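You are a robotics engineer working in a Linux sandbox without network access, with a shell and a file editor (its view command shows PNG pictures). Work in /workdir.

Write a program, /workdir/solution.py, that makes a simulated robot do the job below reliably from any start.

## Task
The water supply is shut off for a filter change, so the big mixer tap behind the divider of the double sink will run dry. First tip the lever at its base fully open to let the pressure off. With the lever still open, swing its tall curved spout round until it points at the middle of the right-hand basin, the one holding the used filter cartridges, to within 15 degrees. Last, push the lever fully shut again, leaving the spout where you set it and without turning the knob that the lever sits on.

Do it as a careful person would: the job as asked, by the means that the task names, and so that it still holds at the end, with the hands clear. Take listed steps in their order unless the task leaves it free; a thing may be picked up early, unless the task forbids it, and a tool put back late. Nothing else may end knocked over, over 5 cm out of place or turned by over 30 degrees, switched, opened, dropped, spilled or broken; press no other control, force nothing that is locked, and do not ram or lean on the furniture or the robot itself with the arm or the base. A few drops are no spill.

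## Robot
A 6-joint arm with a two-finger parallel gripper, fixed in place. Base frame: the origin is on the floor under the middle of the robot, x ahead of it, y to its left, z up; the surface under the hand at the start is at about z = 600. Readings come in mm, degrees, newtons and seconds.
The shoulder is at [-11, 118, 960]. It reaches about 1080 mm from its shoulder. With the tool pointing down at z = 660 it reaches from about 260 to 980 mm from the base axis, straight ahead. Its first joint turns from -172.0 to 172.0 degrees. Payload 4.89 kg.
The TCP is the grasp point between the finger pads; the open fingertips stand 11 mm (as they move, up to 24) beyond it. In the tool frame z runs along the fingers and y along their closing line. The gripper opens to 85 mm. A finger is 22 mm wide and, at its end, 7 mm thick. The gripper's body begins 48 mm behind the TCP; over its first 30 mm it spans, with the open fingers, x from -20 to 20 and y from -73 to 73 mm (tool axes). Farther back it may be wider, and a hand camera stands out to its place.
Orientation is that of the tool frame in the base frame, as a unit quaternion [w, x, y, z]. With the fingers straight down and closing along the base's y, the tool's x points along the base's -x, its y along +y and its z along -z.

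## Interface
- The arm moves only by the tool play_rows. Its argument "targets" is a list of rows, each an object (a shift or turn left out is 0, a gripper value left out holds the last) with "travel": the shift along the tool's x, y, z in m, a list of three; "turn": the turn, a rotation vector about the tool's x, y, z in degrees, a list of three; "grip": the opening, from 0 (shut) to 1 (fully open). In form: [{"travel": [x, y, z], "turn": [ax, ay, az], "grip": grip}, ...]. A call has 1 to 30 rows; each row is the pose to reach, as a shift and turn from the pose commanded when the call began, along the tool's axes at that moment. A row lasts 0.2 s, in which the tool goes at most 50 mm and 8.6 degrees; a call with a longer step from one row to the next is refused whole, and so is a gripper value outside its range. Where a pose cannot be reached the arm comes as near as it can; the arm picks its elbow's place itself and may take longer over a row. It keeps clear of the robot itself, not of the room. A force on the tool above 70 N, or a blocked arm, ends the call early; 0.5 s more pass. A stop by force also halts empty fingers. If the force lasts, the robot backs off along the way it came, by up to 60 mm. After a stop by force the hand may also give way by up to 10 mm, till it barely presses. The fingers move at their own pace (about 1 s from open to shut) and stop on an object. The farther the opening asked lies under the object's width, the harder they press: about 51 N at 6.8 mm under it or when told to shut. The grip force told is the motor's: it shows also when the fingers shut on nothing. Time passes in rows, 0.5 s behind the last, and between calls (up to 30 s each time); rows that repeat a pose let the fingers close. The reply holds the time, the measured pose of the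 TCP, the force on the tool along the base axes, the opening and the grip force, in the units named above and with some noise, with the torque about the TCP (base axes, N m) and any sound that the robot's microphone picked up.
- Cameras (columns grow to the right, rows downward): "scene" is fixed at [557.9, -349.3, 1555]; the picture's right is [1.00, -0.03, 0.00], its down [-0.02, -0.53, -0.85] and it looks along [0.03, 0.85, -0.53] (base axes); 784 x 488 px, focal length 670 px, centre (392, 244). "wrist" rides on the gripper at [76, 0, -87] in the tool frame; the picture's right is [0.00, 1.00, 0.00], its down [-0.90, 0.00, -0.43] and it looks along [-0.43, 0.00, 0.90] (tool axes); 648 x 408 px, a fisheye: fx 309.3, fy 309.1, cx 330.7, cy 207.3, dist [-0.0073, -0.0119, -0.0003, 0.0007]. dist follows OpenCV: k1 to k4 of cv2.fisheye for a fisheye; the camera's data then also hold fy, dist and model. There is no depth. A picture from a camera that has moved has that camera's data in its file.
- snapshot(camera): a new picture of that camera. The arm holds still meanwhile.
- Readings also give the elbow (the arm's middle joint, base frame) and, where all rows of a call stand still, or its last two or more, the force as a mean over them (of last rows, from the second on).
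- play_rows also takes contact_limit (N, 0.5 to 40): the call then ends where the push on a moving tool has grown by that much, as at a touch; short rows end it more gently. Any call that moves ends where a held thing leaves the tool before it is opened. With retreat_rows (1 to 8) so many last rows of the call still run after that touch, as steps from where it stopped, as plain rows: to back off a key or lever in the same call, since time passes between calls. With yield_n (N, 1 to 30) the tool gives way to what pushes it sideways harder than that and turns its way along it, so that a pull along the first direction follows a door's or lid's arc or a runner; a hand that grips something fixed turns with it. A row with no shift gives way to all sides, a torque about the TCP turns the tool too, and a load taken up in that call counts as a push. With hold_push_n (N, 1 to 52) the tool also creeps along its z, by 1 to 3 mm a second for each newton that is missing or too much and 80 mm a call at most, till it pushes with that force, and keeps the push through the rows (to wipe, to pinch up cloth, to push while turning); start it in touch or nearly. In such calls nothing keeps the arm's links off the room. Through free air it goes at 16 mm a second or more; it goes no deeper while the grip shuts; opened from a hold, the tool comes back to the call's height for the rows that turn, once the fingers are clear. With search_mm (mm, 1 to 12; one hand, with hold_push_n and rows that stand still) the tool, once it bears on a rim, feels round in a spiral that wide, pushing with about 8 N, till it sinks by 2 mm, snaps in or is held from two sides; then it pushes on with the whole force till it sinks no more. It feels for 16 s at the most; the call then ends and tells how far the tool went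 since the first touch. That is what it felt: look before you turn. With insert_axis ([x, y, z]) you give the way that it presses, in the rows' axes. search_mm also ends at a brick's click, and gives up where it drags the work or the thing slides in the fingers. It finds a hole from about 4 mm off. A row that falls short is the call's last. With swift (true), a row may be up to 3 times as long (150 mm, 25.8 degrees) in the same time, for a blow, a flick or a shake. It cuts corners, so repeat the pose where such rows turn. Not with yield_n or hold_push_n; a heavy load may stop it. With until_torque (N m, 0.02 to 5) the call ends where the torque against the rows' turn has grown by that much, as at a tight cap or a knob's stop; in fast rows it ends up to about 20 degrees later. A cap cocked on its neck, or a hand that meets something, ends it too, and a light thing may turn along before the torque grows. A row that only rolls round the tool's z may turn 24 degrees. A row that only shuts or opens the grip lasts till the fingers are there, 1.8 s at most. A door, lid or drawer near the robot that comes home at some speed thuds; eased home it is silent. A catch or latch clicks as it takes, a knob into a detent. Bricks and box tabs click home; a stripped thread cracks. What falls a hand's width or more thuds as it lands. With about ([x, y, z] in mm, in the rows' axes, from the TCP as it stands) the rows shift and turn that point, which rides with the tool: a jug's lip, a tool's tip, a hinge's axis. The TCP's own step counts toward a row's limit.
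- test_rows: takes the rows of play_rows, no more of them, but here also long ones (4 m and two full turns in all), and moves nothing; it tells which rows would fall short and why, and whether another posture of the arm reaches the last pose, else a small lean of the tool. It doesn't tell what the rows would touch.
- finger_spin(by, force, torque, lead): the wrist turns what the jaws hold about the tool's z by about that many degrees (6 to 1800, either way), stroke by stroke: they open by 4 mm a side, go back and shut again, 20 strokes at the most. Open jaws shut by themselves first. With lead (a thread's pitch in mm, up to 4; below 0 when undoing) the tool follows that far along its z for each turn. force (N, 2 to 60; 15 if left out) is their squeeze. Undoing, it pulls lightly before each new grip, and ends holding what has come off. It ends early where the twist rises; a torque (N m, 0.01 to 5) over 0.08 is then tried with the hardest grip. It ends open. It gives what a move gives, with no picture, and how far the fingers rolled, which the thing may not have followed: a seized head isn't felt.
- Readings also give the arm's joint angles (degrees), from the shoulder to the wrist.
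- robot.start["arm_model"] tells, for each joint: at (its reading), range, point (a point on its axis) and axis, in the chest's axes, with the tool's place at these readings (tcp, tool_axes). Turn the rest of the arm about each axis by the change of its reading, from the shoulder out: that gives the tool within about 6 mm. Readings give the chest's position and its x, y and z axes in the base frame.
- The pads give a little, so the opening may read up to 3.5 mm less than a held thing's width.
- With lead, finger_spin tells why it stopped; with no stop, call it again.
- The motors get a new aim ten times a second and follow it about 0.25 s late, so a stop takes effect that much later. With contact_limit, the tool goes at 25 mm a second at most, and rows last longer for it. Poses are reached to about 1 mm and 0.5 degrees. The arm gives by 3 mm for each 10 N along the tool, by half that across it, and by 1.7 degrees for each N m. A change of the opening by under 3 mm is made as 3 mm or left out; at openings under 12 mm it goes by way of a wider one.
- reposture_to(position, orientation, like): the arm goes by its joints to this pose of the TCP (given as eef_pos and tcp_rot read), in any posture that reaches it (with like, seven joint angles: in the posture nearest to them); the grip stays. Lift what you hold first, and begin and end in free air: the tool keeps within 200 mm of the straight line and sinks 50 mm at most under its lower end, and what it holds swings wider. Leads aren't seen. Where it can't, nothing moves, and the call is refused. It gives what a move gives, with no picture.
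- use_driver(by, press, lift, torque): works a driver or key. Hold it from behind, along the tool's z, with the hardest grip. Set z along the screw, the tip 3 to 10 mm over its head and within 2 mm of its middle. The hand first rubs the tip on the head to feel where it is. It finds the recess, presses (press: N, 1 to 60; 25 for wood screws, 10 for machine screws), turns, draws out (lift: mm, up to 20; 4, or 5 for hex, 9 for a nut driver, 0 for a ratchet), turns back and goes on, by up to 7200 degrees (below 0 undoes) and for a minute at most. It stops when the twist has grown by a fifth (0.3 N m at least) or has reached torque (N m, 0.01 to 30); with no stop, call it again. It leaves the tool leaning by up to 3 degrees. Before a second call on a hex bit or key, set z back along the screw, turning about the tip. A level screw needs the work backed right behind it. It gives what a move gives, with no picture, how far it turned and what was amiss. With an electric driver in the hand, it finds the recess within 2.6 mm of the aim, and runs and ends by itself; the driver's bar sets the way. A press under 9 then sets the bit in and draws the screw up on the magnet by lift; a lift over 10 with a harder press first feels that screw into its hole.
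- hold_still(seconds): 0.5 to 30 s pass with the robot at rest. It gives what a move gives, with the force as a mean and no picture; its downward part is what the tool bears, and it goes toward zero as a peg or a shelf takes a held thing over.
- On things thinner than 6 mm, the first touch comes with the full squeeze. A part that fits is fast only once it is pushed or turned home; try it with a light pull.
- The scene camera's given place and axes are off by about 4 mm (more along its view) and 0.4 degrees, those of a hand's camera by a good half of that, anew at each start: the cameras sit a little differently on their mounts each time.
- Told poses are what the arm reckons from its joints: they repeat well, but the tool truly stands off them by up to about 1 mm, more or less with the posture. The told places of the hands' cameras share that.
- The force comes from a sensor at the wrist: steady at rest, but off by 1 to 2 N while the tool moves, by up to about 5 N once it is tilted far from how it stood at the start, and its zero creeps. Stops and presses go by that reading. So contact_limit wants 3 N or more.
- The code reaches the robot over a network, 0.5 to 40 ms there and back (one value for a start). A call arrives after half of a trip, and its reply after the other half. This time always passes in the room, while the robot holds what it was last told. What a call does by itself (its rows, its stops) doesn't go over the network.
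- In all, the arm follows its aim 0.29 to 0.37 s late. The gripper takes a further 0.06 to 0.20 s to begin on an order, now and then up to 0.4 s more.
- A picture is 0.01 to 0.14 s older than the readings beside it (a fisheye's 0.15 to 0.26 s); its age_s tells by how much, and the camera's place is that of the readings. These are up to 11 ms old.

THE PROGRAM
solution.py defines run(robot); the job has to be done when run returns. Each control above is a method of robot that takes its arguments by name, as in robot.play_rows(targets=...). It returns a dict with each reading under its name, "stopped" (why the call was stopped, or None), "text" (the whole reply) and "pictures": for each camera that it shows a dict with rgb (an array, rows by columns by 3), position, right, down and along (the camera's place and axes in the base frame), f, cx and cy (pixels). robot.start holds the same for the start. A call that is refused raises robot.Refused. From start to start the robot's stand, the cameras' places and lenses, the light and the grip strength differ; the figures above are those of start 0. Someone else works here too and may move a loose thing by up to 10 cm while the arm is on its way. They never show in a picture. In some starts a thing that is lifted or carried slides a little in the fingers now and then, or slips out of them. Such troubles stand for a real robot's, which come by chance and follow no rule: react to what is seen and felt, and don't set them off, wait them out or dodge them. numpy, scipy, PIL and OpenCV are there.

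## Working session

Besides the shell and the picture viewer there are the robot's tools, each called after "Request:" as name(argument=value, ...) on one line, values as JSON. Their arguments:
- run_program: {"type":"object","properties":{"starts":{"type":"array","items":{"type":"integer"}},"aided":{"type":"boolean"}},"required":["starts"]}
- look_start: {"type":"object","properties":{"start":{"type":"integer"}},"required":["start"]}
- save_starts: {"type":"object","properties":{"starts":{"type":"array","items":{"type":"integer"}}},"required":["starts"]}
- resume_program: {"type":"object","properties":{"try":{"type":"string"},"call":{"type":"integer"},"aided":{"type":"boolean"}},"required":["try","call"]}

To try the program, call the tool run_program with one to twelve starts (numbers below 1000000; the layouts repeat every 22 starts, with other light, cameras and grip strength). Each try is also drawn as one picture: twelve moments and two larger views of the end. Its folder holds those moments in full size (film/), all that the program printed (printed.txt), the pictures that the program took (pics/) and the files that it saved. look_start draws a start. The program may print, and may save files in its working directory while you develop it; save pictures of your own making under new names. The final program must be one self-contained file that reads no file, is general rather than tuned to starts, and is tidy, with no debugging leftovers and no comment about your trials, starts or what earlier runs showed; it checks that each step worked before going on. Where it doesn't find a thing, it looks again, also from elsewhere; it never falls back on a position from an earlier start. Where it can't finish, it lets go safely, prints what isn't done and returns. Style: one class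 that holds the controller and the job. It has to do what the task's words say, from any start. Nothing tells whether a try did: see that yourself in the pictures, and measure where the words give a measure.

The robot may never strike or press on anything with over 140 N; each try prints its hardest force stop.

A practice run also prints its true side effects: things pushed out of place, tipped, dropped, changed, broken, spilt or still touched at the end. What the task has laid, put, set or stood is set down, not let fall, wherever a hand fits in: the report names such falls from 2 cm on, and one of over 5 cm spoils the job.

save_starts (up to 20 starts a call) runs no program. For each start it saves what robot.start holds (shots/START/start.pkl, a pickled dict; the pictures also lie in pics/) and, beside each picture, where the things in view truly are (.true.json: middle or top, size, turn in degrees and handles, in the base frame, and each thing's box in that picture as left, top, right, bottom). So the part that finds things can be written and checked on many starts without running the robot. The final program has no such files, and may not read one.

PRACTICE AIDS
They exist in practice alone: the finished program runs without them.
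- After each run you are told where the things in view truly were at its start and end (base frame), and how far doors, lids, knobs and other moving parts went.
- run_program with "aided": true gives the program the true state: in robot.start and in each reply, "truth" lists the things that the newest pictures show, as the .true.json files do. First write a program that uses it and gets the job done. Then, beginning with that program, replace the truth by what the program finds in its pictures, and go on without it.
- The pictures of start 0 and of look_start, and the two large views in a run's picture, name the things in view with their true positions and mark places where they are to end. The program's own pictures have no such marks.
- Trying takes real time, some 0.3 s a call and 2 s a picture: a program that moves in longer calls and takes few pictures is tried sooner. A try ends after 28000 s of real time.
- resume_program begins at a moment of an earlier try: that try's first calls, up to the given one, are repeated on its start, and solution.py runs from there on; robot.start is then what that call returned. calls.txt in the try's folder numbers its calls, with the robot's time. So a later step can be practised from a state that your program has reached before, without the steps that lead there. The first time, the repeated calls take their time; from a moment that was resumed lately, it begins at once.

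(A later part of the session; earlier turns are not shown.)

Request:
run_program(starts=[1000,1001,1002,1003,1004,1005,1006,1007,1008,1009,1010,1011])

```text
start 1000: the program ran to its end; ended at 158 s after 123 calls; force stops 0; side effects: none; picture: runs/021_start1000/film.png
truly, at the start (base frame, mm): mixer lever middle [710.0, 303.0, 876.0], turned to 0.0 degrees (shut 0.0, open 28.0); mixer spout middle [647.0, 363.0, 1089.0], turned to 0.0 degrees (shut 0.0, open 80.0)
truly, at the end (base frame, mm): mixer lever middle [710.0, 303.0, 876.0], turned to -0.0 degrees (shut 0.0, open 28.0); mixer spout middle [717.0, 284.0, 1089.0], turned to 77.8 degrees (shut 0.0, open 80.0)
truly, parts that move: mixer lever turns from 0 (shut) to 28 (open) degrees: 0 at the start, 0 to 28 on the way, -0 at the end; mixer spout turns from 0 (shut) to 80 (open) degrees: 0 at the start, 0 to 77.8 on the way, 77.8 at the end; mixer heat knob turns from 0 (shut) to 96 (open) degrees: -0 at the start, -0 to 0.6 on the way, 0.6 at the end; drinking tap lever turns from 0 (shut) to 90 (open) degrees: 0 at the start, 0 to 0 on the way, 0 at the end
Done: the lever was opened and shut again, the spout is 0.9 degrees off the basin's middle, and the knob has turned by 0.8.

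start 1001: the program ran to its end; ended at 160 s after 119 calls; force stops 0; side effects: none; picture: runs/021_start1001/film.png
truly, at the start (base frame, mm): mixer lever middle [303.0, -781.0, 876.0], turned to 0.0 degrees (shut 0.0, open 28.0); mixer spout middle [363.0, -718.0, 1089.0], turned to 0.0 degrees (shut 0.0, open 80.0)
truly, at the end (base frame, mm): mixer lever middle [303.0, -781.0, 876.0], turned to -0.0 degrees (shut 0.0, open 28.0); mixer spout middle [284.0, -785.0, 1089.0], turned to 75.9 degrees (shut 0.0, open 80.0)
truly, parts that move: mixer lever turns from 0 (shut) to 28 (open) degrees: 0 at the start, 0 to 28 on the way, -0 at the end; mixer spout turns from 0 (shut) to 80 (open) degrees: 0 at the start, -0.7 to 76.2 on the way, 75.9 at the end; mixer heat knob turns from 0 (shut) to 96 (open) degrees: -0 at the start, -0 to 0.5 on the way, 0.1 at the end; drinking tap lever turns from 0 (shut) to 90 (open) degrees: 0 at the start, 0 to 0 on the way, 0 at the end
Done: the lever was opened and shut again, the spout is 2.6 degrees off the basin's middle, and the knob has turned by 0.3.

start 1002: the program ran to its end; ended at 166 s after 120 calls; force stops 0; side effects: none; picture: runs/021_start1002/film.png
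truly, at the start (base frame, mm): mixer lever middle [781.0, 303.0, 876.0], turned to 0.0 degrees (shut 0.0, open 28.0); mixer spout middle [718.0, 363.0, 1089.0], turned to 0.0 degrees (shut 0.0, open 80.0)
truly, at the end (base frame, mm): mixer lever middle [781.0, 303.0, 876.0], turned to 0.0 degrees (shut 0.0, open 28.0); mixer spout middle [785.0, 284.0, 1089.0], turned to 76.2 degrees (shut 0.0, open 80.0)
truly, parts that move: mixer lever turns from 0 (shut) to 28 (open) degrees: 0 at the start, 0 to 28 on the way, 0 at the end; mixer spout turns from 0 (shut) to 80 (open) degrees: 0 at the start, -0.7 to 76.6 on the way, 76.2 at the end; mixer heat knob turns from 0 (shut) to 96 (open) degrees: -0 at the start, -0 to 2.5 on the way, 0.1 at the end; drinking tap lever turns from 0 (shut) to 90 (open) degrees: 0 at the start, 0 to 0 on the way, 0 at the end
Done: the lever was opened and shut again, the spout is 2.4 degrees off the basin's middle, and the knob has turned by 0.4.

start 1003: the program ran to its end; ended at 164 s after 121 calls; force stops 0; side effects: none; picture: runs/021_start1003/film.png
truly, at the start (base frame, mm): mixer lever middle [710.0, 303.0, 876.0], turned to 0.0 degrees (shut 0.0, open 28.0); mixer spout middle [647.0, 363.0, 1089.0], turned to 0.0 degrees (shut 0.0, open 80.0)
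truly, at the end (base frame, mm): mixer lever middle [710.0, 303.0, 876.0], turned to -0.0 degrees (shut 0.0, open 28.0); mixer spout middle [714.0, 284.0, 1089.0], turned to 75.9 degrees (shut 0.0, open 80.0)
truly, parts that move: mixer lever turns from 0 (shut) to 28 (open) degrees: 0 at the start, 0 to 28 on the way, -0 at the end; mixer spout turns from 0 (shut) to 80 (open) degrees: 0 at the start, 0 to 76 on the way, 75.9 at the end; mixer heat knob turns from 0 (shut) to 96 (open) degrees: -0 at the start, -0 to 0.1 on the way, 0.1 at the end; drinking tap lever turns from 0 (shut) to 90 (open) degrees: 0 at the start, 0 to 0 on the way, 0 at the end
Done: the lever was opened and shut again, the spout is 2.7 degrees off the basin's middle, and the knob has turned by 1.3.

start 1004: the program ran to its end; ended at 163 s after 124 calls; force stops 0; side effects: none; picture: runs/021_start1004/film.png
truly, at the start (base frame, mm): mixer lever middle [303.0, -781.0, 876.0], turned to 0.0 degrees (shut 0.0, open 28.0); mixer spout middle [363.0, -718.0, 1089.0], turned to 0.0 degrees (shut 0.0, open 80.0); right wall cupboard door middle [562.0, -405.0, 1659.0], turned to 0.0 degrees (shut 0.0, open 108.0)
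truly, at the end (base frame, mm): mixer lever middle [303.0, -780.0, 876.0], turned to 0.0 degrees (shut 0.0, open 28.0); mixer spout middle [284.0, -786.0, 1089.0], turned to 76.4 degrees (shut 0.0, open 80.0)
truly, parts that move: mixer lever turns from 0 (shut) to 28 (open) degrees: 0 at the start, 0 to 28 on the way, 0 at the end; mixer spout turns from 0 (shut) to 80 (open) degrees: 0 at the start, -0.1 to 76.4 on the way, 76.4 at the end; right wall cupboard door turns from 0 (shut) to 108 (open) degrees: 0 at the start, 0 to 0 on the way, 0 at the end; mixer heat knob turns from 0 (shut) to 96 (open) degrees: -0 at the start, -0 to 1.2 on the way, 1.2 at the end; drinking tap lever turns from 0 (shut) to 90 (open) degrees: 0 at the start, 0 to 0 on the way, 0 at the end
Done: the lever was opened and shut again, the spout is 2.0 degrees off the basin's middle, and the knob has turned by 1.3.

start 1005: the program ran to its end; ended at 162 s after 126 calls; force stops 0; side effects: none; picture: runs/021_start1005/film.png
truly, at the start (base frame, mm): mixer lever middle [710.0, 303.0, 876.0], turned to 0.0 degrees (shut 0.0, open 28.0); mixer spout middle [647.0, 363.0, 1089.0], turned to 0.0 degrees (shut 0.0, open 80.0)
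truly, at the end (base frame, mm): mixer lever middle [709.0, 303.0, 877.0], turned to -0.0 degrees (shut 0.0, open 28.0); mixer spout middle [716.0, 284.0, 1089.0], turned to 77.2 degrees (shut 0.0, open 80.0)
truly, parts that move: mixer lever turns from 0 (shut) to 28 (open) degrees: 0 at the start, 0 to 28 on the way, -0 at the end; mixer spout turns from 0 (shut) to 80 (open) degrees: 0 at the start, 0 to 77.2 on the way, 77.2 at the end; mixer heat knob turns from 0 (shut) to 96 (open) degrees: -0 at the start, -0 to 1.7 on the way, 1.7 at the end; drinking tap lever turns from 0 (shut) to 90 (open) degrees: 0 at the start, 0 to 0 on the way, 0 at the end
Done: the lever was opened and shut again, the spout is 1.5 degrees off the basin's middle, and the knob has turned by 2.0.

start 1006: the program ran to its end; ended at 167 s after 122 calls; force stops 0; side effects: none; picture: runs/021_start1006/film.png
truly, at the start (base frame, mm): mixer lever middle [303.0, -781.0, 876.0], turned to 0.0 degrees (shut 0.0, open 28.0); mixer spout middle [363.0, -718.0, 1089.0], turned to 0.0 degrees (shut 0.0, open 80.0)
truly, at the end (base frame, mm): mixer lever middle [303.0, -781.0, 876.0], turned to -0.0 degrees (shut 0.0, open 28.0); mixer spout middle [284.0, -786.0, 1089.0], turned to 76.7 degrees (shut 0.0, open 80.0)
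truly, parts that move: mixer lever turns from 0 (shut) to 28 (open) degrees: 0 at the start, 0 to 28 on the way, -0 at the end; mixer spout turns from 0 (shut) to 80 (open) degrees: 0 at the start, 0 to 76.7 on the way, 76.7 at the end; mixer heat knob turns from 0 (shut) to 96 (open) degrees: -0 at the start, -0 to 0.6 on the way, 0.3 at the end; drinking tap lever turns from 0 (shut) to 90 (open) degrees: 0 at the start, 0 to 0 on the way, 0 at the end
Done: the lever was opened and shut again, the spout is 1.4 degrees off the basin's middle, and the knob has turned by 0.1.

start 1007: the program ran to its end; ended at 152 s after 119 calls; force stops 0; side effects: none; picture: runs/021_start1007/film.png
truly, at the start (base frame, mm): mixer lever middle [710.0, 303.0, 876.0], turned to 0.0 degrees (shut 0.0, open 28.0); mixer spout middle [647.0, 363.0, 1089.0], turned to 0.0 degrees (shut 0.0, open 80.0)
truly, at the end (base frame, mm): mixer lever middle [710.0, 303.0, 876.0], turned to -0.0 degrees (shut 0.0, open 28.0); mixer spout middle [715.0, 284.0, 1089.0], turned to 76.5 degrees (shut 0.0, open 80.0)
truly, parts that move: mixer lever turns from 0 (shut) to 28 (open) degrees: 0 at the start, 0 to 28 on the way, -0 at the end; mixer spout turns from 0 (shut) to 80 (open) degrees: 0 at the start, -0.3 to 76.8 on the way, 76.5 at the end; mixer heat knob turns from 0 (shut) to 96 (open) degrees: -0 at the start, -0 to 0.8 on the way, 0.3 at the end; drinking tap lever turns from 0 (shut) to 90 (open) degrees: 0 at the start, 0 to 0 on the way, 0 at the end
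Done: the lever was opened and shut again, the spout is 1.7 degrees off the basin's middle, and the knob has turned by 0.3.

start 1008: the program ran to its end; ended at 164 s after 121 calls; force stops 0; side effects: none; picture: runs/021_start1008/film.png
truly, at the start (base frame, mm): mixer lever middle [303.0, -781.0, 876.0], turned to 0.0 degrees (shut 0.0, open 28.0); mixer spout middle [363.0, -718.0, 1089.0], turned to 0.0 degrees (shut 0.0, open 80.0)
truly, at the end (base frame, mm): mixer lever middle [303.0, -780.0, 876.0], turned to -0.0 degrees (shut 0.0, open 28.0); mixer spout middle [284.0, -786.0, 1089.0], turned to 76.4 degrees (shut 0.0, open 80.0)
truly, parts that move: mixer lever turns from 0 (shut) to 28 (open) degrees: 0 at the start, 0 to 28 on the way, -0 at the end; mixer spout turns from 0 (shut) to 80 (open) degrees: 0 at the start, 0 to 76.6 on the way, 76.4 at the end; mixer heat knob turns from 0 (shut) to 96 (open) degrees: -0 at the start, -0 to 0.8 on the way, 0.6 at the end; drinking tap lever turns from 0 (shut) to 90 (open) degrees: 0 at the start, 0 to 0 on the way, 0 at the end
Done: the lever was opened and shut again, the spout is 2.4 degrees off the basin's middle, and the knob has turned by 0.8.

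start 1009: the program ran to its end; ended at 162 s after 120 calls; force stops 0; side effects: none; picture: runs/021_start1009/film.png
truly, at the start (base frame, mm): mixer lever middle [710.0, 303.0, 876.0], turned to 0.0 degrees (shut 0.0, open 28.0); mixer spout middle [647.0, 363.0, 1089.0], turned to 0.0 degrees (shut 0.0, open 80.0)
truly, at the end (base frame, mm): mixer lever middle [710.0, 303.0, 876.0], turned to -0.0 degrees (shut 0.0, open 28.0); mixer spout middle [715.0, 284.0, 1089.0], turned to 76.3 degrees (shut 0.0, open 80.0)
truly, parts that move: mixer lever turns from 0 (shut) to 28 (open) degrees: 0 at the start, 0 to 28 on the way, -0 at the end; mixer spout turns from 0 (shut) to 80 (open) degrees: 0 at the start, -0.9 to 76.3 on the way, 76.3 at the end; mixer heat knob turns from 0 (shut) to 96 (open) degrees: -0 at the start, -0 to 2.2 on the way, 0.3 at the end; drinking tap lever turns from 0 (shut) to 90 (open) degrees: 0 at the start, 0 to 0 on the way, 0 at the end
Done: the lever was opened and shut again, the spout is 2.5 degrees off the basin's middle, and the knob has turned by 0.5.

start 1010: the program ran to its end; ended at 158 s after 120 calls; force stops 0; side effects: none; picture: runs/021_start1010/film.png
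truly, at the start (base frame, mm): mixer lever middle [303.0, -781.0, 876.0], turned to 0.0 degrees (shut 0.0, open 28.0); mixer spout middle [363.0, -718.0, 1089.0], turned to 0.0 degrees (shut 0.0, open 80.0)
truly, at the end (base frame, mm): mixer lever middle [303.0, -781.0, 876.0], turned to -0.0 degrees (shut 0.0, open 28.0); mixer spout middle [284.0, -786.0, 1089.0], turned to 76.4 degrees (shut 0.0, open 80.0)
truly, parts that move: mixer lever turns from 0 (shut) to 28 (open) degrees: 0 at the start, 0 to 28 on the way, -0 at the end; mixer spout turns from 0 (shut) to 80 (open) degrees: 0 at the start, 0 to 76.4 on the way, 76.4 at the end; mixer heat knob turns from 0 (shut) to 96 (open) degrees: -0 at the start, -0 to 0.5 on the way, 0 at the end; drinking tap lever turns from 0 (shut) to 90 (open) degrees: 0 at the start, 0 to 0 on the way, 0 at the end
Done: the lever was opened and shut again, the spout is 1.8 degrees off the basin's middle, and the knob has turned by 0.5.

start 1011: the program ran to its end; ended at 162 s after 122 calls; force stops 0; side effects: none; picture: runs/021_start1011/film.png
truly, at the start (base frame, mm): mixer lever middle [303.0, -781.0, 876.0], turned to 0.0 degrees (shut 0.0, open 28.0); mixer spout middle [363.0, -718.0, 1089.0], turned to 0.0 degrees (shut 0.0, open 80.0)
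truly, at the end (base frame, mm): mixer lever middle [303.0, -780.0, 876.0], turned to -0.0 degrees (shut 0.0, open 28.0); mixer spout middle [284.0, -786.0, 1089.0], turned to 76.3 degrees (shut 0.0, open 80.0)
truly, parts that move: mixer lever turns from 0 (shut) to 28 (open) degrees: 0 at the start, 0 to 28 on the way, -0 at the end; mixer spout turns from 0 (shut) to 80 (open) degrees: 0 at the start, -0.3 to 76.5 on the way, 76.3 at the end; mixer heat knob turns from 0 (shut) to 96 (open) degrees: -0 at the start, -0 to 1.2 on the way, 0.6 at the end; drinking tap lever turns from 0 (shut) to 90 (open) degrees: 0 at the start, 0 to 0 on the way, 0 at the end
Done: the lever was opened and shut again, the spout is 2.0 degrees off the basin's middle, and the knob has turned by 0.4.
```

View /workdir/runs/021_start1002/film.png

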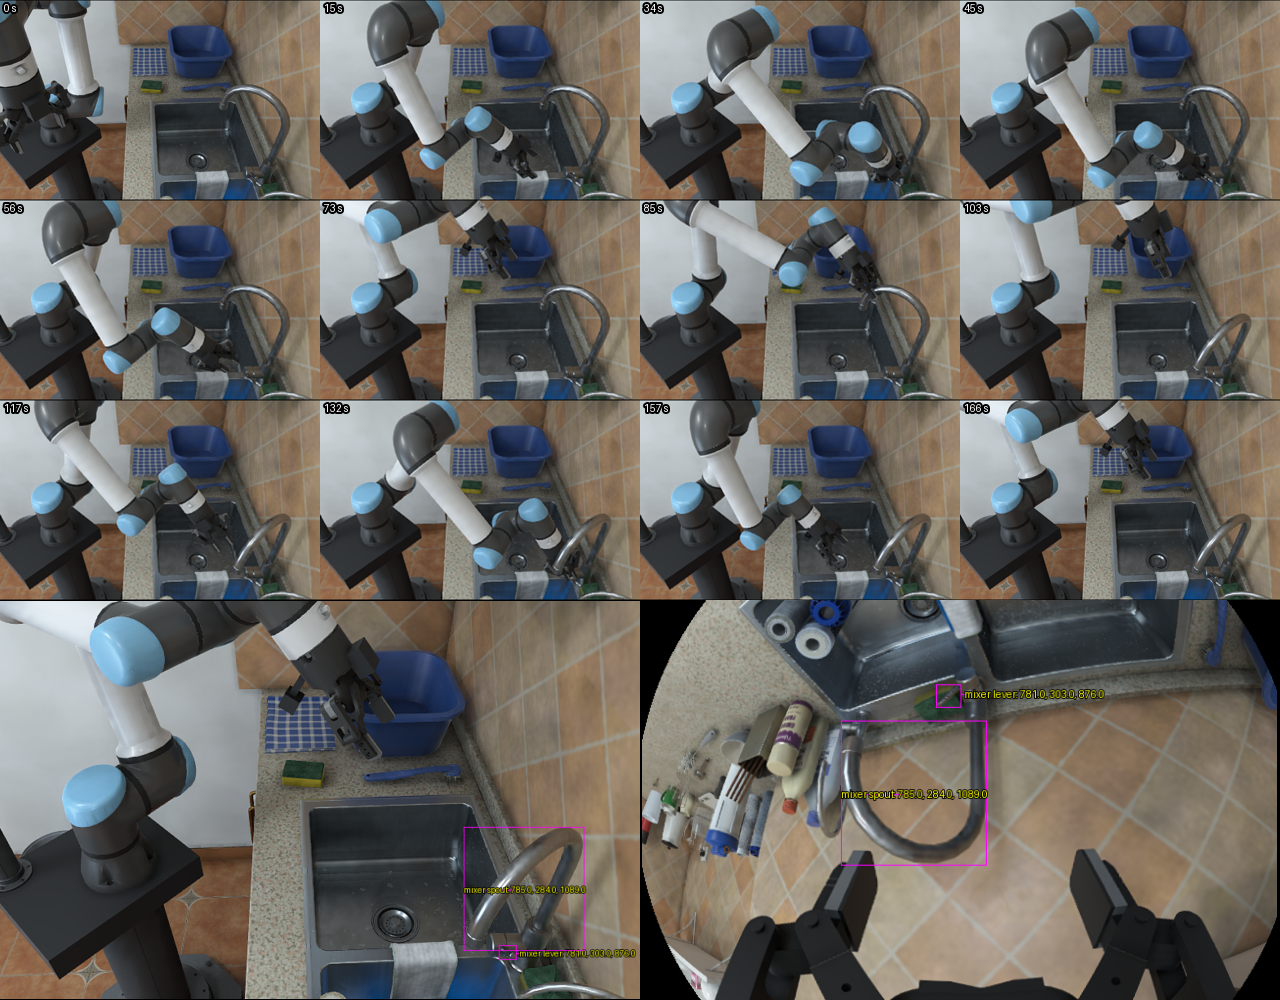

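Request:
run_program(starts=[22002,22005,22008,22011,22014,22016,22018,22020,22021,22000,22003,22009])

```text
start 22002: the program ran to its end; ended at 168 s after 126 calls; force stops 0; side effects: none; picture: runs/022_start22002/film.png
truly, at the start (base frame, mm): mixer lever middle [303.0, -781.0, 876.0], turned to 0.0 degrees (shut 0.0, open 28.0); mixer spout middle [363.0, -718.0, 1089.0], turned to 0.0 degrees (shut 0.0, open 80.0); right wall cupboard door middle [562.0, -405.0, 1659.0], turned to 0.0 degrees (shut 0.0, open 108.0)
truly, at the end (base frame, mm): mixer lever middle [303.0, -780.0, 876.0], turned to -0.0 degrees (shut 0.0, open 28.0); mixer spout middle [284.0, -787.0, 1089.0], turned to 77.5 degrees (shut 0.0, open 80.0)
truly, parts that move: mixer lever turns from 0 (shut) to 28 (open) degrees: 0 at the start, 0 to 28 on the way, -0 at the end; mixer spout turns from 0 (shut) to 80 (open) degrees: 0 at the start, 0 to 77.8 on the way, 77.5 at the end; right wall cupboard door turns from 0 (shut) to 108 (open) degrees: 0 at the start, 0 to 0 on the way, 0 at the end; mixer heat knob turns from 0 (shut) to 96 (open) degrees: -0 at the start, -0 to 1.1 on the way, 1.1 at the end; drinking tap lever turns from 0 (shut) to 90 (open) degrees: 0 at the start, 0 to 0 on the way, 0 at the end
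Done: the lever was opened and shut again, the spout is 1.2 degrees off the basin's middle, and the knob has turned by 1.1.

start 22005: the program ran to its end; ended at 173 s after 124 calls; force stops 0; side effects: none; picture: runs/022_start22005/film.png
truly, at the start (base frame, mm): mixer lever middle [303.0, -781.0, 876.0], turned to 0.0 degrees (shut 0.0, open 28.0); mixer spout middle [363.0, -718.0, 1089.0], turned to 0.0 degrees (shut 0.0, open 80.0); right wall cupboard door middle [562.0, -405.0, 1659.0], turned to 0.0 degrees (shut 0.0, open 108.0)
truly, at the end (base frame, mm): mixer lever middle [303.0, -781.0, 876.0], turned to -0.0 degrees (shut 0.0, open 28.0); mixer spout middle [284.0, -786.0, 1089.0], turned to 76.5 degrees (shut 0.0, open 80.0)
truly, parts that move: mixer lever turns from 0 (shut) to 28 (open) degrees: 0 at the start, 0 to 28 on the way, -0 at the end; mixer spout turns from 0 (shut) to 80 (open) degrees: 0 at the start, 0 to 76.6 on the way, 76.5 at the end; right wall cupboard door turns from 0 (shut) to 108 (open) degrees: 0 at the start, 0 to 0 on the way, 0 at the end; mixer heat knob turns from 0 (shut) to 96 (open) degrees: -0 at the start, -0 to 0.5 on the way, 0.3 at the end; drinking tap lever turns from 0 (shut) to 90 (open) degrees: 0 at the start, 0 to 0 on the way, 0 at the end
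Done: the lever was opened and shut again, the spout is 1.9 degrees off the basin's middle, and the knob has turned by 0.4.

start 22008: the program ran to its end; ended at 166 s after 123 calls; force stops 0; side effects: none; picture: runs/022_start22008/film.png
truly, at the start (base frame, mm): mixer lever middle [303.0, -781.0, 876.0], turned to 0.0 degrees (shut 0.0, open 28.0); mixer spout middle [363.0, -718.0, 1089.0], turned to 0.0 degrees (shut 0.0, open 80.0)
truly, at the end (base frame, mm): mixer lever middle [303.0, -781.0, 876.0], turned to 0.0 degrees (shut 0.0, open 28.0); mixer spout middle [284.0, -785.0, 1089.0], turned to 76.0 degrees (shut 0.0, open 80.0)
truly, parts that move: mixer lever turns from 0 (shut) to 28 (open) degrees: 0 at the start, 0 to 28 on the way, 0 at the end; mixer spout turns from 0 (shut) to 80 (open) degrees: 0 at the start, -0.1 to 76 on the way, 76 at the end; mixer heat knob turns from 0 (shut) to 96 (open) degrees: -0 at the start, -0 to 0.8 on the way, 0.2 at the end; drinking tap lever turns from 0 (shut) to 90 (open) degrees: 0 at the start, 0 to 0 on the way, 0 at the end
Done: the lever was opened and shut again, the spout is 2.2 degrees off the basin's middle, and the knob has turned by 0.5.

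start 22011: the program ran to its end; ended at 159 s after 119 calls; force stops 0; side effects: none; picture: runs/022_start22011/film.png
truly, at the start (base frame, mm): mixer lever middle [303.0, -781.0, 876.0], turned to 0.0 degrees (shut 0.0, open 28.0); mixer spout middle [363.0, -718.0, 1089.0], turned to 0.0 degrees (shut 0.0, open 80.0)
truly, at the end (base frame, mm): mixer lever middle [303.0, -780.0, 876.0], turned to -0.0 degrees (shut 0.0, open 28.0); mixer spout middle [284.0, -786.0, 1089.0], turned to 76.8 degrees (shut 0.0, open 80.0)
truly, parts that move: mixer lever turns from 0 (shut) to 28 (open) degrees: 0 at the start, 0 to 28 on the way, -0 at the end; mixer spout turns from 0 (shut) to 80 (open) degrees: 0 at the start, -0.1 to 77.1 on the way, 76.8 at the end; mixer heat knob turns from 0 (shut) to 96 (open) degrees: -0 at the start, -0 to 1.1 on the way, 0.7 at the end; drinking tap lever turns from 0 (shut) to 90 (open) degrees: 0 at the start, 0 to 0 on the way, 0 at the end
Done: the lever was opened and shut again, the spout is 1.6 degrees off the basin's middle, and the knob has turned by 1.0.

start 22014: the program ran to its end; ended at 161 s after 122 calls; force stops 0; side effects: none; picture: runs/022_start22014/film.png
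truly, at the start (base frame, mm): mixer lever middle [303.0, -781.0, 876.0], turned to 0.0 degrees (shut 0.0, open 28.0); mixer spout middle [363.0, -718.0, 1089.0], turned to 0.0 degrees (shut 0.0, open 80.0)
truly, at the end (base frame, mm): mixer lever middle [303.0, -781.0, 876.0], turned to -0.0 degrees (shut 0.0, open 28.0); mixer spout middle [284.0, -786.0, 1089.0], turned to 76.8 degrees (shut 0.0, open 80.0)
truly, parts that move: mixer lever turns from 0 (shut) to 28 (open) degrees: 0 at the start, 0 to 28 on the way, -0 at the end; mixer spout turns from 0 (shut) to 80 (open) degrees: 0 at the start, -0.1 to 76.8 on the way, 76.8 at the end; mixer heat knob turns from 0 (shut) to 96 (open) degrees: -0 at the start, -0 to 1 on the way, 0.3 at the end; drinking tap lever turns from 0 (shut) to 90 (open) degrees: 0 at the start, 0 to 0 on the way, 0 at the end
Done: the lever was opened and shut again, the spout is 1.7 degrees off the basin's middle, and the knob has turned by 0.4.

start 22016: the program ran to its end; ended at 161 s after 121 calls; force stops 0; side effects: none; picture: runs/022_start22016/film.png
truly, at the start (base frame, mm): mixer lever middle [303.0, -781.0, 876.0], turned to 0.0 degrees (shut 0.0, open 28.0); mixer spout middle [363.0, -718.0, 1089.0], turned to 0.0 degrees (shut 0.0, open 80.0)
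truly, at the end (base frame, mm): mixer lever middle [303.0, -781.0, 876.0], turned to -0.0 degrees (shut 0.0, open 28.0); mixer spout middle [284.0, -786.0, 1089.0], turned to 76.7 degrees (shut 0.0, open 80.0)
truly, parts that move: mixer lever turns from 0 (shut) to 28 (open) degrees: 0 at the start, 0 to 28 on the way, -0 at the end; mixer spout turns from 0 (shut) to 80 (open) degrees: 0 at the start, -0.1 to 76.9 on the way, 76.7 at the end; mixer heat knob turns from 0 (shut) to 96 (open) degrees: -0 at the start, -0 to 0.6 on the way, 0.1 at the end; drinking tap lever turns from 0 (shut) to 90 (open) degrees: 0 at the start, 0 to 0 on the way, 0 at the end
Done: the lever was opened and shut again, the spout is 1.8 degrees off the basin's middle, and the knob has turned by 0.2.

start 22018: the program ran to its end; ended at 160 s after 123 calls; force stops 0; side effects: none; picture: runs/022_start22018/film.png
truly, at the start (base frame, mm): mixer lever middle [303.0, -781.0, 876.0], turned to 0.0 degrees (shut 0.0, open 28.0); mixer spout middle [363.0, -718.0, 1089.0], turned to 0.0 degrees (shut 0.0, open 80.0)
truly, at the end (base frame, mm): mixer lever middle [303.0, -781.0, 876.0], turned to 0.0 degrees (shut 0.0, open 28.0); mixer spout middle [284.0, -787.0, 1089.0], turned to 77.0 degrees (shut 0.0, open 80.0)
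truly, parts that move: mixer lever turns from 0 (shut) to 28 (open) degrees: 0 at the start, 0 to 28 on the way, 0 at the end; mixer spout turns from 0 (shut) to 80 (open) degrees: 0 at the start, -0.4 to 77 on the way, 77 at the end; mixer heat knob turns from 0 (shut) to 96 (open) degrees: -0 at the start, -0 to 1.6 on the way, 0.3 at the end; drinking tap lever turns from 0 (shut) to 90 (open) degrees: 0 at the start, 0 to 0 on the way, 0 at the end
Done: the lever was opened and shut again, the spout is 1.6 degrees off the basin's middle, and the knob has turned by 0.2.

start 22020: the program ran to its end; ended at 157 s after 121 calls; force stops 0; side effects: none; picture: runs/022_start22020/film.png
truly, at the start (base frame, mm): mixer lever middle [303.0, -781.0, 876.0], turned to 0.0 degrees (shut 0.0, open 28.0); mixer spout middle [363.0, -718.0, 1089.0], turned to 0.0 degrees (shut 0.0, open 80.0)
truly, at the end (base frame, mm): mixer lever middle [303.0, -780.0, 876.0], turned to -0.0 degrees (shut 0.0, open 28.0); mixer spout middle [284.0, -787.0, 1089.0], turned to 77.0 degrees (shut 0.0, open 80.0)
truly, parts that move: mixer lever turns from 0 (shut) to 28 (open) degrees: 0 at the start, 0 to 28 on the way, -0 at the end; mixer spout turns from 0 (shut) to 80 (open) degrees: 0 at the start, 0 to 77.3 on the way, 77 at the end; mixer heat knob turns from 0 (shut) to 96 (open) degrees: -0 at the start, -0 to 0.9 on the way, 0.9 at the end; drinking tap lever turns from 0 (shut) to 90 (open) degrees: 0 at the start, 0 to 0 on the way, 0 at the end
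Done: the lever was opened and shut again, the spout is 1.6 degrees off the basin's middle, and the knob has turned by 1.1.

start 22021: the program ran to its end; ended at 160 s after 122 calls; force stops 0; side effects: none; picture: runs/022_start22021/film.png
truly, at the start (base frame, mm): mixer lever middle [303.0, -781.0, 876.0], turned to 0.0 degrees (shut 0.0, open 28.0); mixer spout middle [363.0, -718.0, 1089.0], turned to 0.0 degrees (shut 0.0, open 80.0)
truly, at the end (base frame, mm): mixer lever middle [303.0, -781.0, 876.0], turned to -0.0 degrees (shut 0.0, open 28.0); mixer spout middle [284.0, -786.0, 1089.0], turned to 76.9 degrees (shut 0.0, open 80.0)
truly, parts that move: mixer lever turns from 0 (shut) to 28 (open) degrees: 0 at the start, 0 to 28 on the way, -0 at the end; mixer spout turns from 0 (shut) to 80 (open) degrees: 0 at the start, 0 to 77.3 on the way, 76.9 at the end; mixer heat knob turns from 0 (shut) to 96 (open) degrees: -0 at the start, -0 to 0.5 on the way, 0.5 at the end; drinking tap lever turns from 0 (shut) to 90 (open) degrees: 0 at the start, 0 to 0 on the way, 0 at the end
Done: the lever was opened and shut again, the spout is 1.5 degrees off the basin's middle, and the knob has turned by 0.4.

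start 22000: the program ran to its end; ended at 168 s after 121 calls; force stops 0; side effects: none; picture: runs/022_start22000/film.png
truly, at the start (base frame, mm): mixer lever middle [781.0, 303.0, 876.0], turned to 0.0 degrees (shut 0.0, open 28.0); mixer spout middle [718.0, 363.0, 1089.0], turned to 0.0 degrees (shut 0.0, open 80.0)
truly, at the end (base frame, mm): mixer lever middle [781.0, 303.0, 876.0], turned to -0.0 degrees (shut 0.0, open 28.0); mixer spout middle [786.0, 284.0, 1089.0], turned to 76.4 degrees (shut 0.0, open 80.0)
truly, parts that move: mixer lever turns from 0 (shut) to 28 (open) degrees: 0 at the start, 0 to 28 on the way, -0 at the end; mixer spout turns from 0 (shut) to 80 (open) degrees: 0 at the start, 0 to 76.5 on the way, 76.4 at the end; mixer heat knob turns from 0 (shut) to 96 (open) degrees: -0 at the start, -0 to 0.3 on the way, 0.3 at the end; drinking tap lever turns from 0 (shut) to 90 (open) degrees: 0 at the start, 0 to 0 on the way, 0 at the end
Done: the lever was opened and shut again, the spout is 2.2 degrees off the basin's middle, and the knob has turned by 0.2.

start 22003: the program ran to its end; ended at 168 s after 121 calls; force stops 0; side effects: none; picture: runs/022_start22003/film.png
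truly, at the start (base frame, mm): mixer lever middle [781.0, 303.0, 876.0], turned to 0.0 degrees (shut 0.0, open 28.0); mixer spout middle [718.0, 363.0, 1089.0], turned to 0.0 degrees (shut 0.0, open 80.0)
truly, at the end (base frame, mm): mixer lever middle [781.0, 303.0, 876.0], turned to -0.0 degrees (shut 0.0, open 28.0); mixer spout middle [787.0, 284.0, 1089.0], turned to 77.4 degrees (shut 0.0, open 80.0)
truly, parts that move: mixer lever turns from 0 (shut) to 28 (open) degrees: 0 at the start, 0 to 28 on the way, -0 at the end; mixer spout turns from 0 (shut) to 80 (open) degrees: 0 at the start, 0 to 77.5 on the way, 77.4 at the end; mixer heat knob turns from 0 (shut) to 96 (open) degrees: -0 at the start, -0 to 0.8 on the way, 0.4 at the end; drinking tap lever turns from 0 (shut) to 90 (open) degrees: 0 at the start, 0 to 0 on the way, 0 at the end
Done: the lever was opened and shut again, the spout is 1.3 degrees off the basin's middle, and the knob has turned by 0.5.

start 22009: the program ran to its end; ended at 161 s after 119 calls; force stops 0; side effects: none; picture: runs/022_start22009/film.png
truly, at the start (base frame, mm): mixer lever middle [781.0, 303.0, 876.0], turned to 0.0 degrees (shut 0.0, open 28.0); mixer spout middle [718.0, 363.0, 1089.0], turned to 0.0 degrees (shut 0.0, open 80.0)
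truly, at the end (base frame, mm): mixer lever middle [780.0, 303.0, 876.0], turned to -0.0 degrees (shut 0.0, open 28.0); mixer spout middle [785.0, 284.0, 1089.0], turned to 76.2 degrees (shut 0.0, open 80.0)
truly, parts that move: mixer lever turns from 0 (shut) to 28 (open) degrees: 0 at the start, 0 to 28 on the way, -0 at the end; mixer spout turns from 0 (shut) to 80 (open) degrees: 0 at the start, -0.4 to 76.2 on the way, 76.2 at the end; mixer heat knob turns from 0 (shut) to 96 (open) degrees: -0 at the start, -0 to 0.6 on the way, 0.6 at the end; drinking tap lever turns from 0 (shut) to 90 (open) degrees: 0 at the start, 0 to 0 on the way, 0 at the end
Done: the lever was opened and shut again, the spout is 2.4 degrees off the basin's middle, and the knob has turned by 0.9.
```

```bash
cd /workdir && cmp solution.py runs/022_start22009/solution.py && cmp solution.py runs/021_start1000/solution.py && echo "installed file = tried file"; for d in runs/021_* runs/022_*; do echo "$d $(grep -c reposture $d/calls.txt) $(grep reposture $d/calls.txt | cut -c1-70 | tr '\n' '|')"; done
```

```text
installed file = tried file
runs/021_start1000 0 
runs/021_start1001 1 1 2.2 s reposture_to|
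runs/021_start1002 0 
runs/021_start1003 0 
runs/021_start1004 1 1 1.3 s reposture_to|
runs/021_start1005 0 
runs/021_start1006 1 1 2.5 s reposture_to|
runs/021_start1007 0 
runs/021_start1008 1 1 1.4 s reposture_to|
runs/021_start1009 0 
runs/021_start1010 0 
runs/021_start1011 1 1 1.3 s reposture_to|
runs/022_start22000 0 
runs/022_start22002 1 1 1.3 s reposture_to|
runs/022_start22003 0 
runs/022_start22005 1 1 1.3 s reposture_to|
runs/022_start22008 1 1 1.0 s reposture_to|
runs/022_start22009 0 
runs/022_start22011 1 1 1.9 s reposture_to|
runs/022_start22014 1 1 2.0 s reposture_to|
runs/022_start22016 1 1 1.6 s reposture_to|
runs/022_start22018 0 
runs/022_start22020 0 
runs/022_start22021 1 1 1.2 s reposture_to|
```

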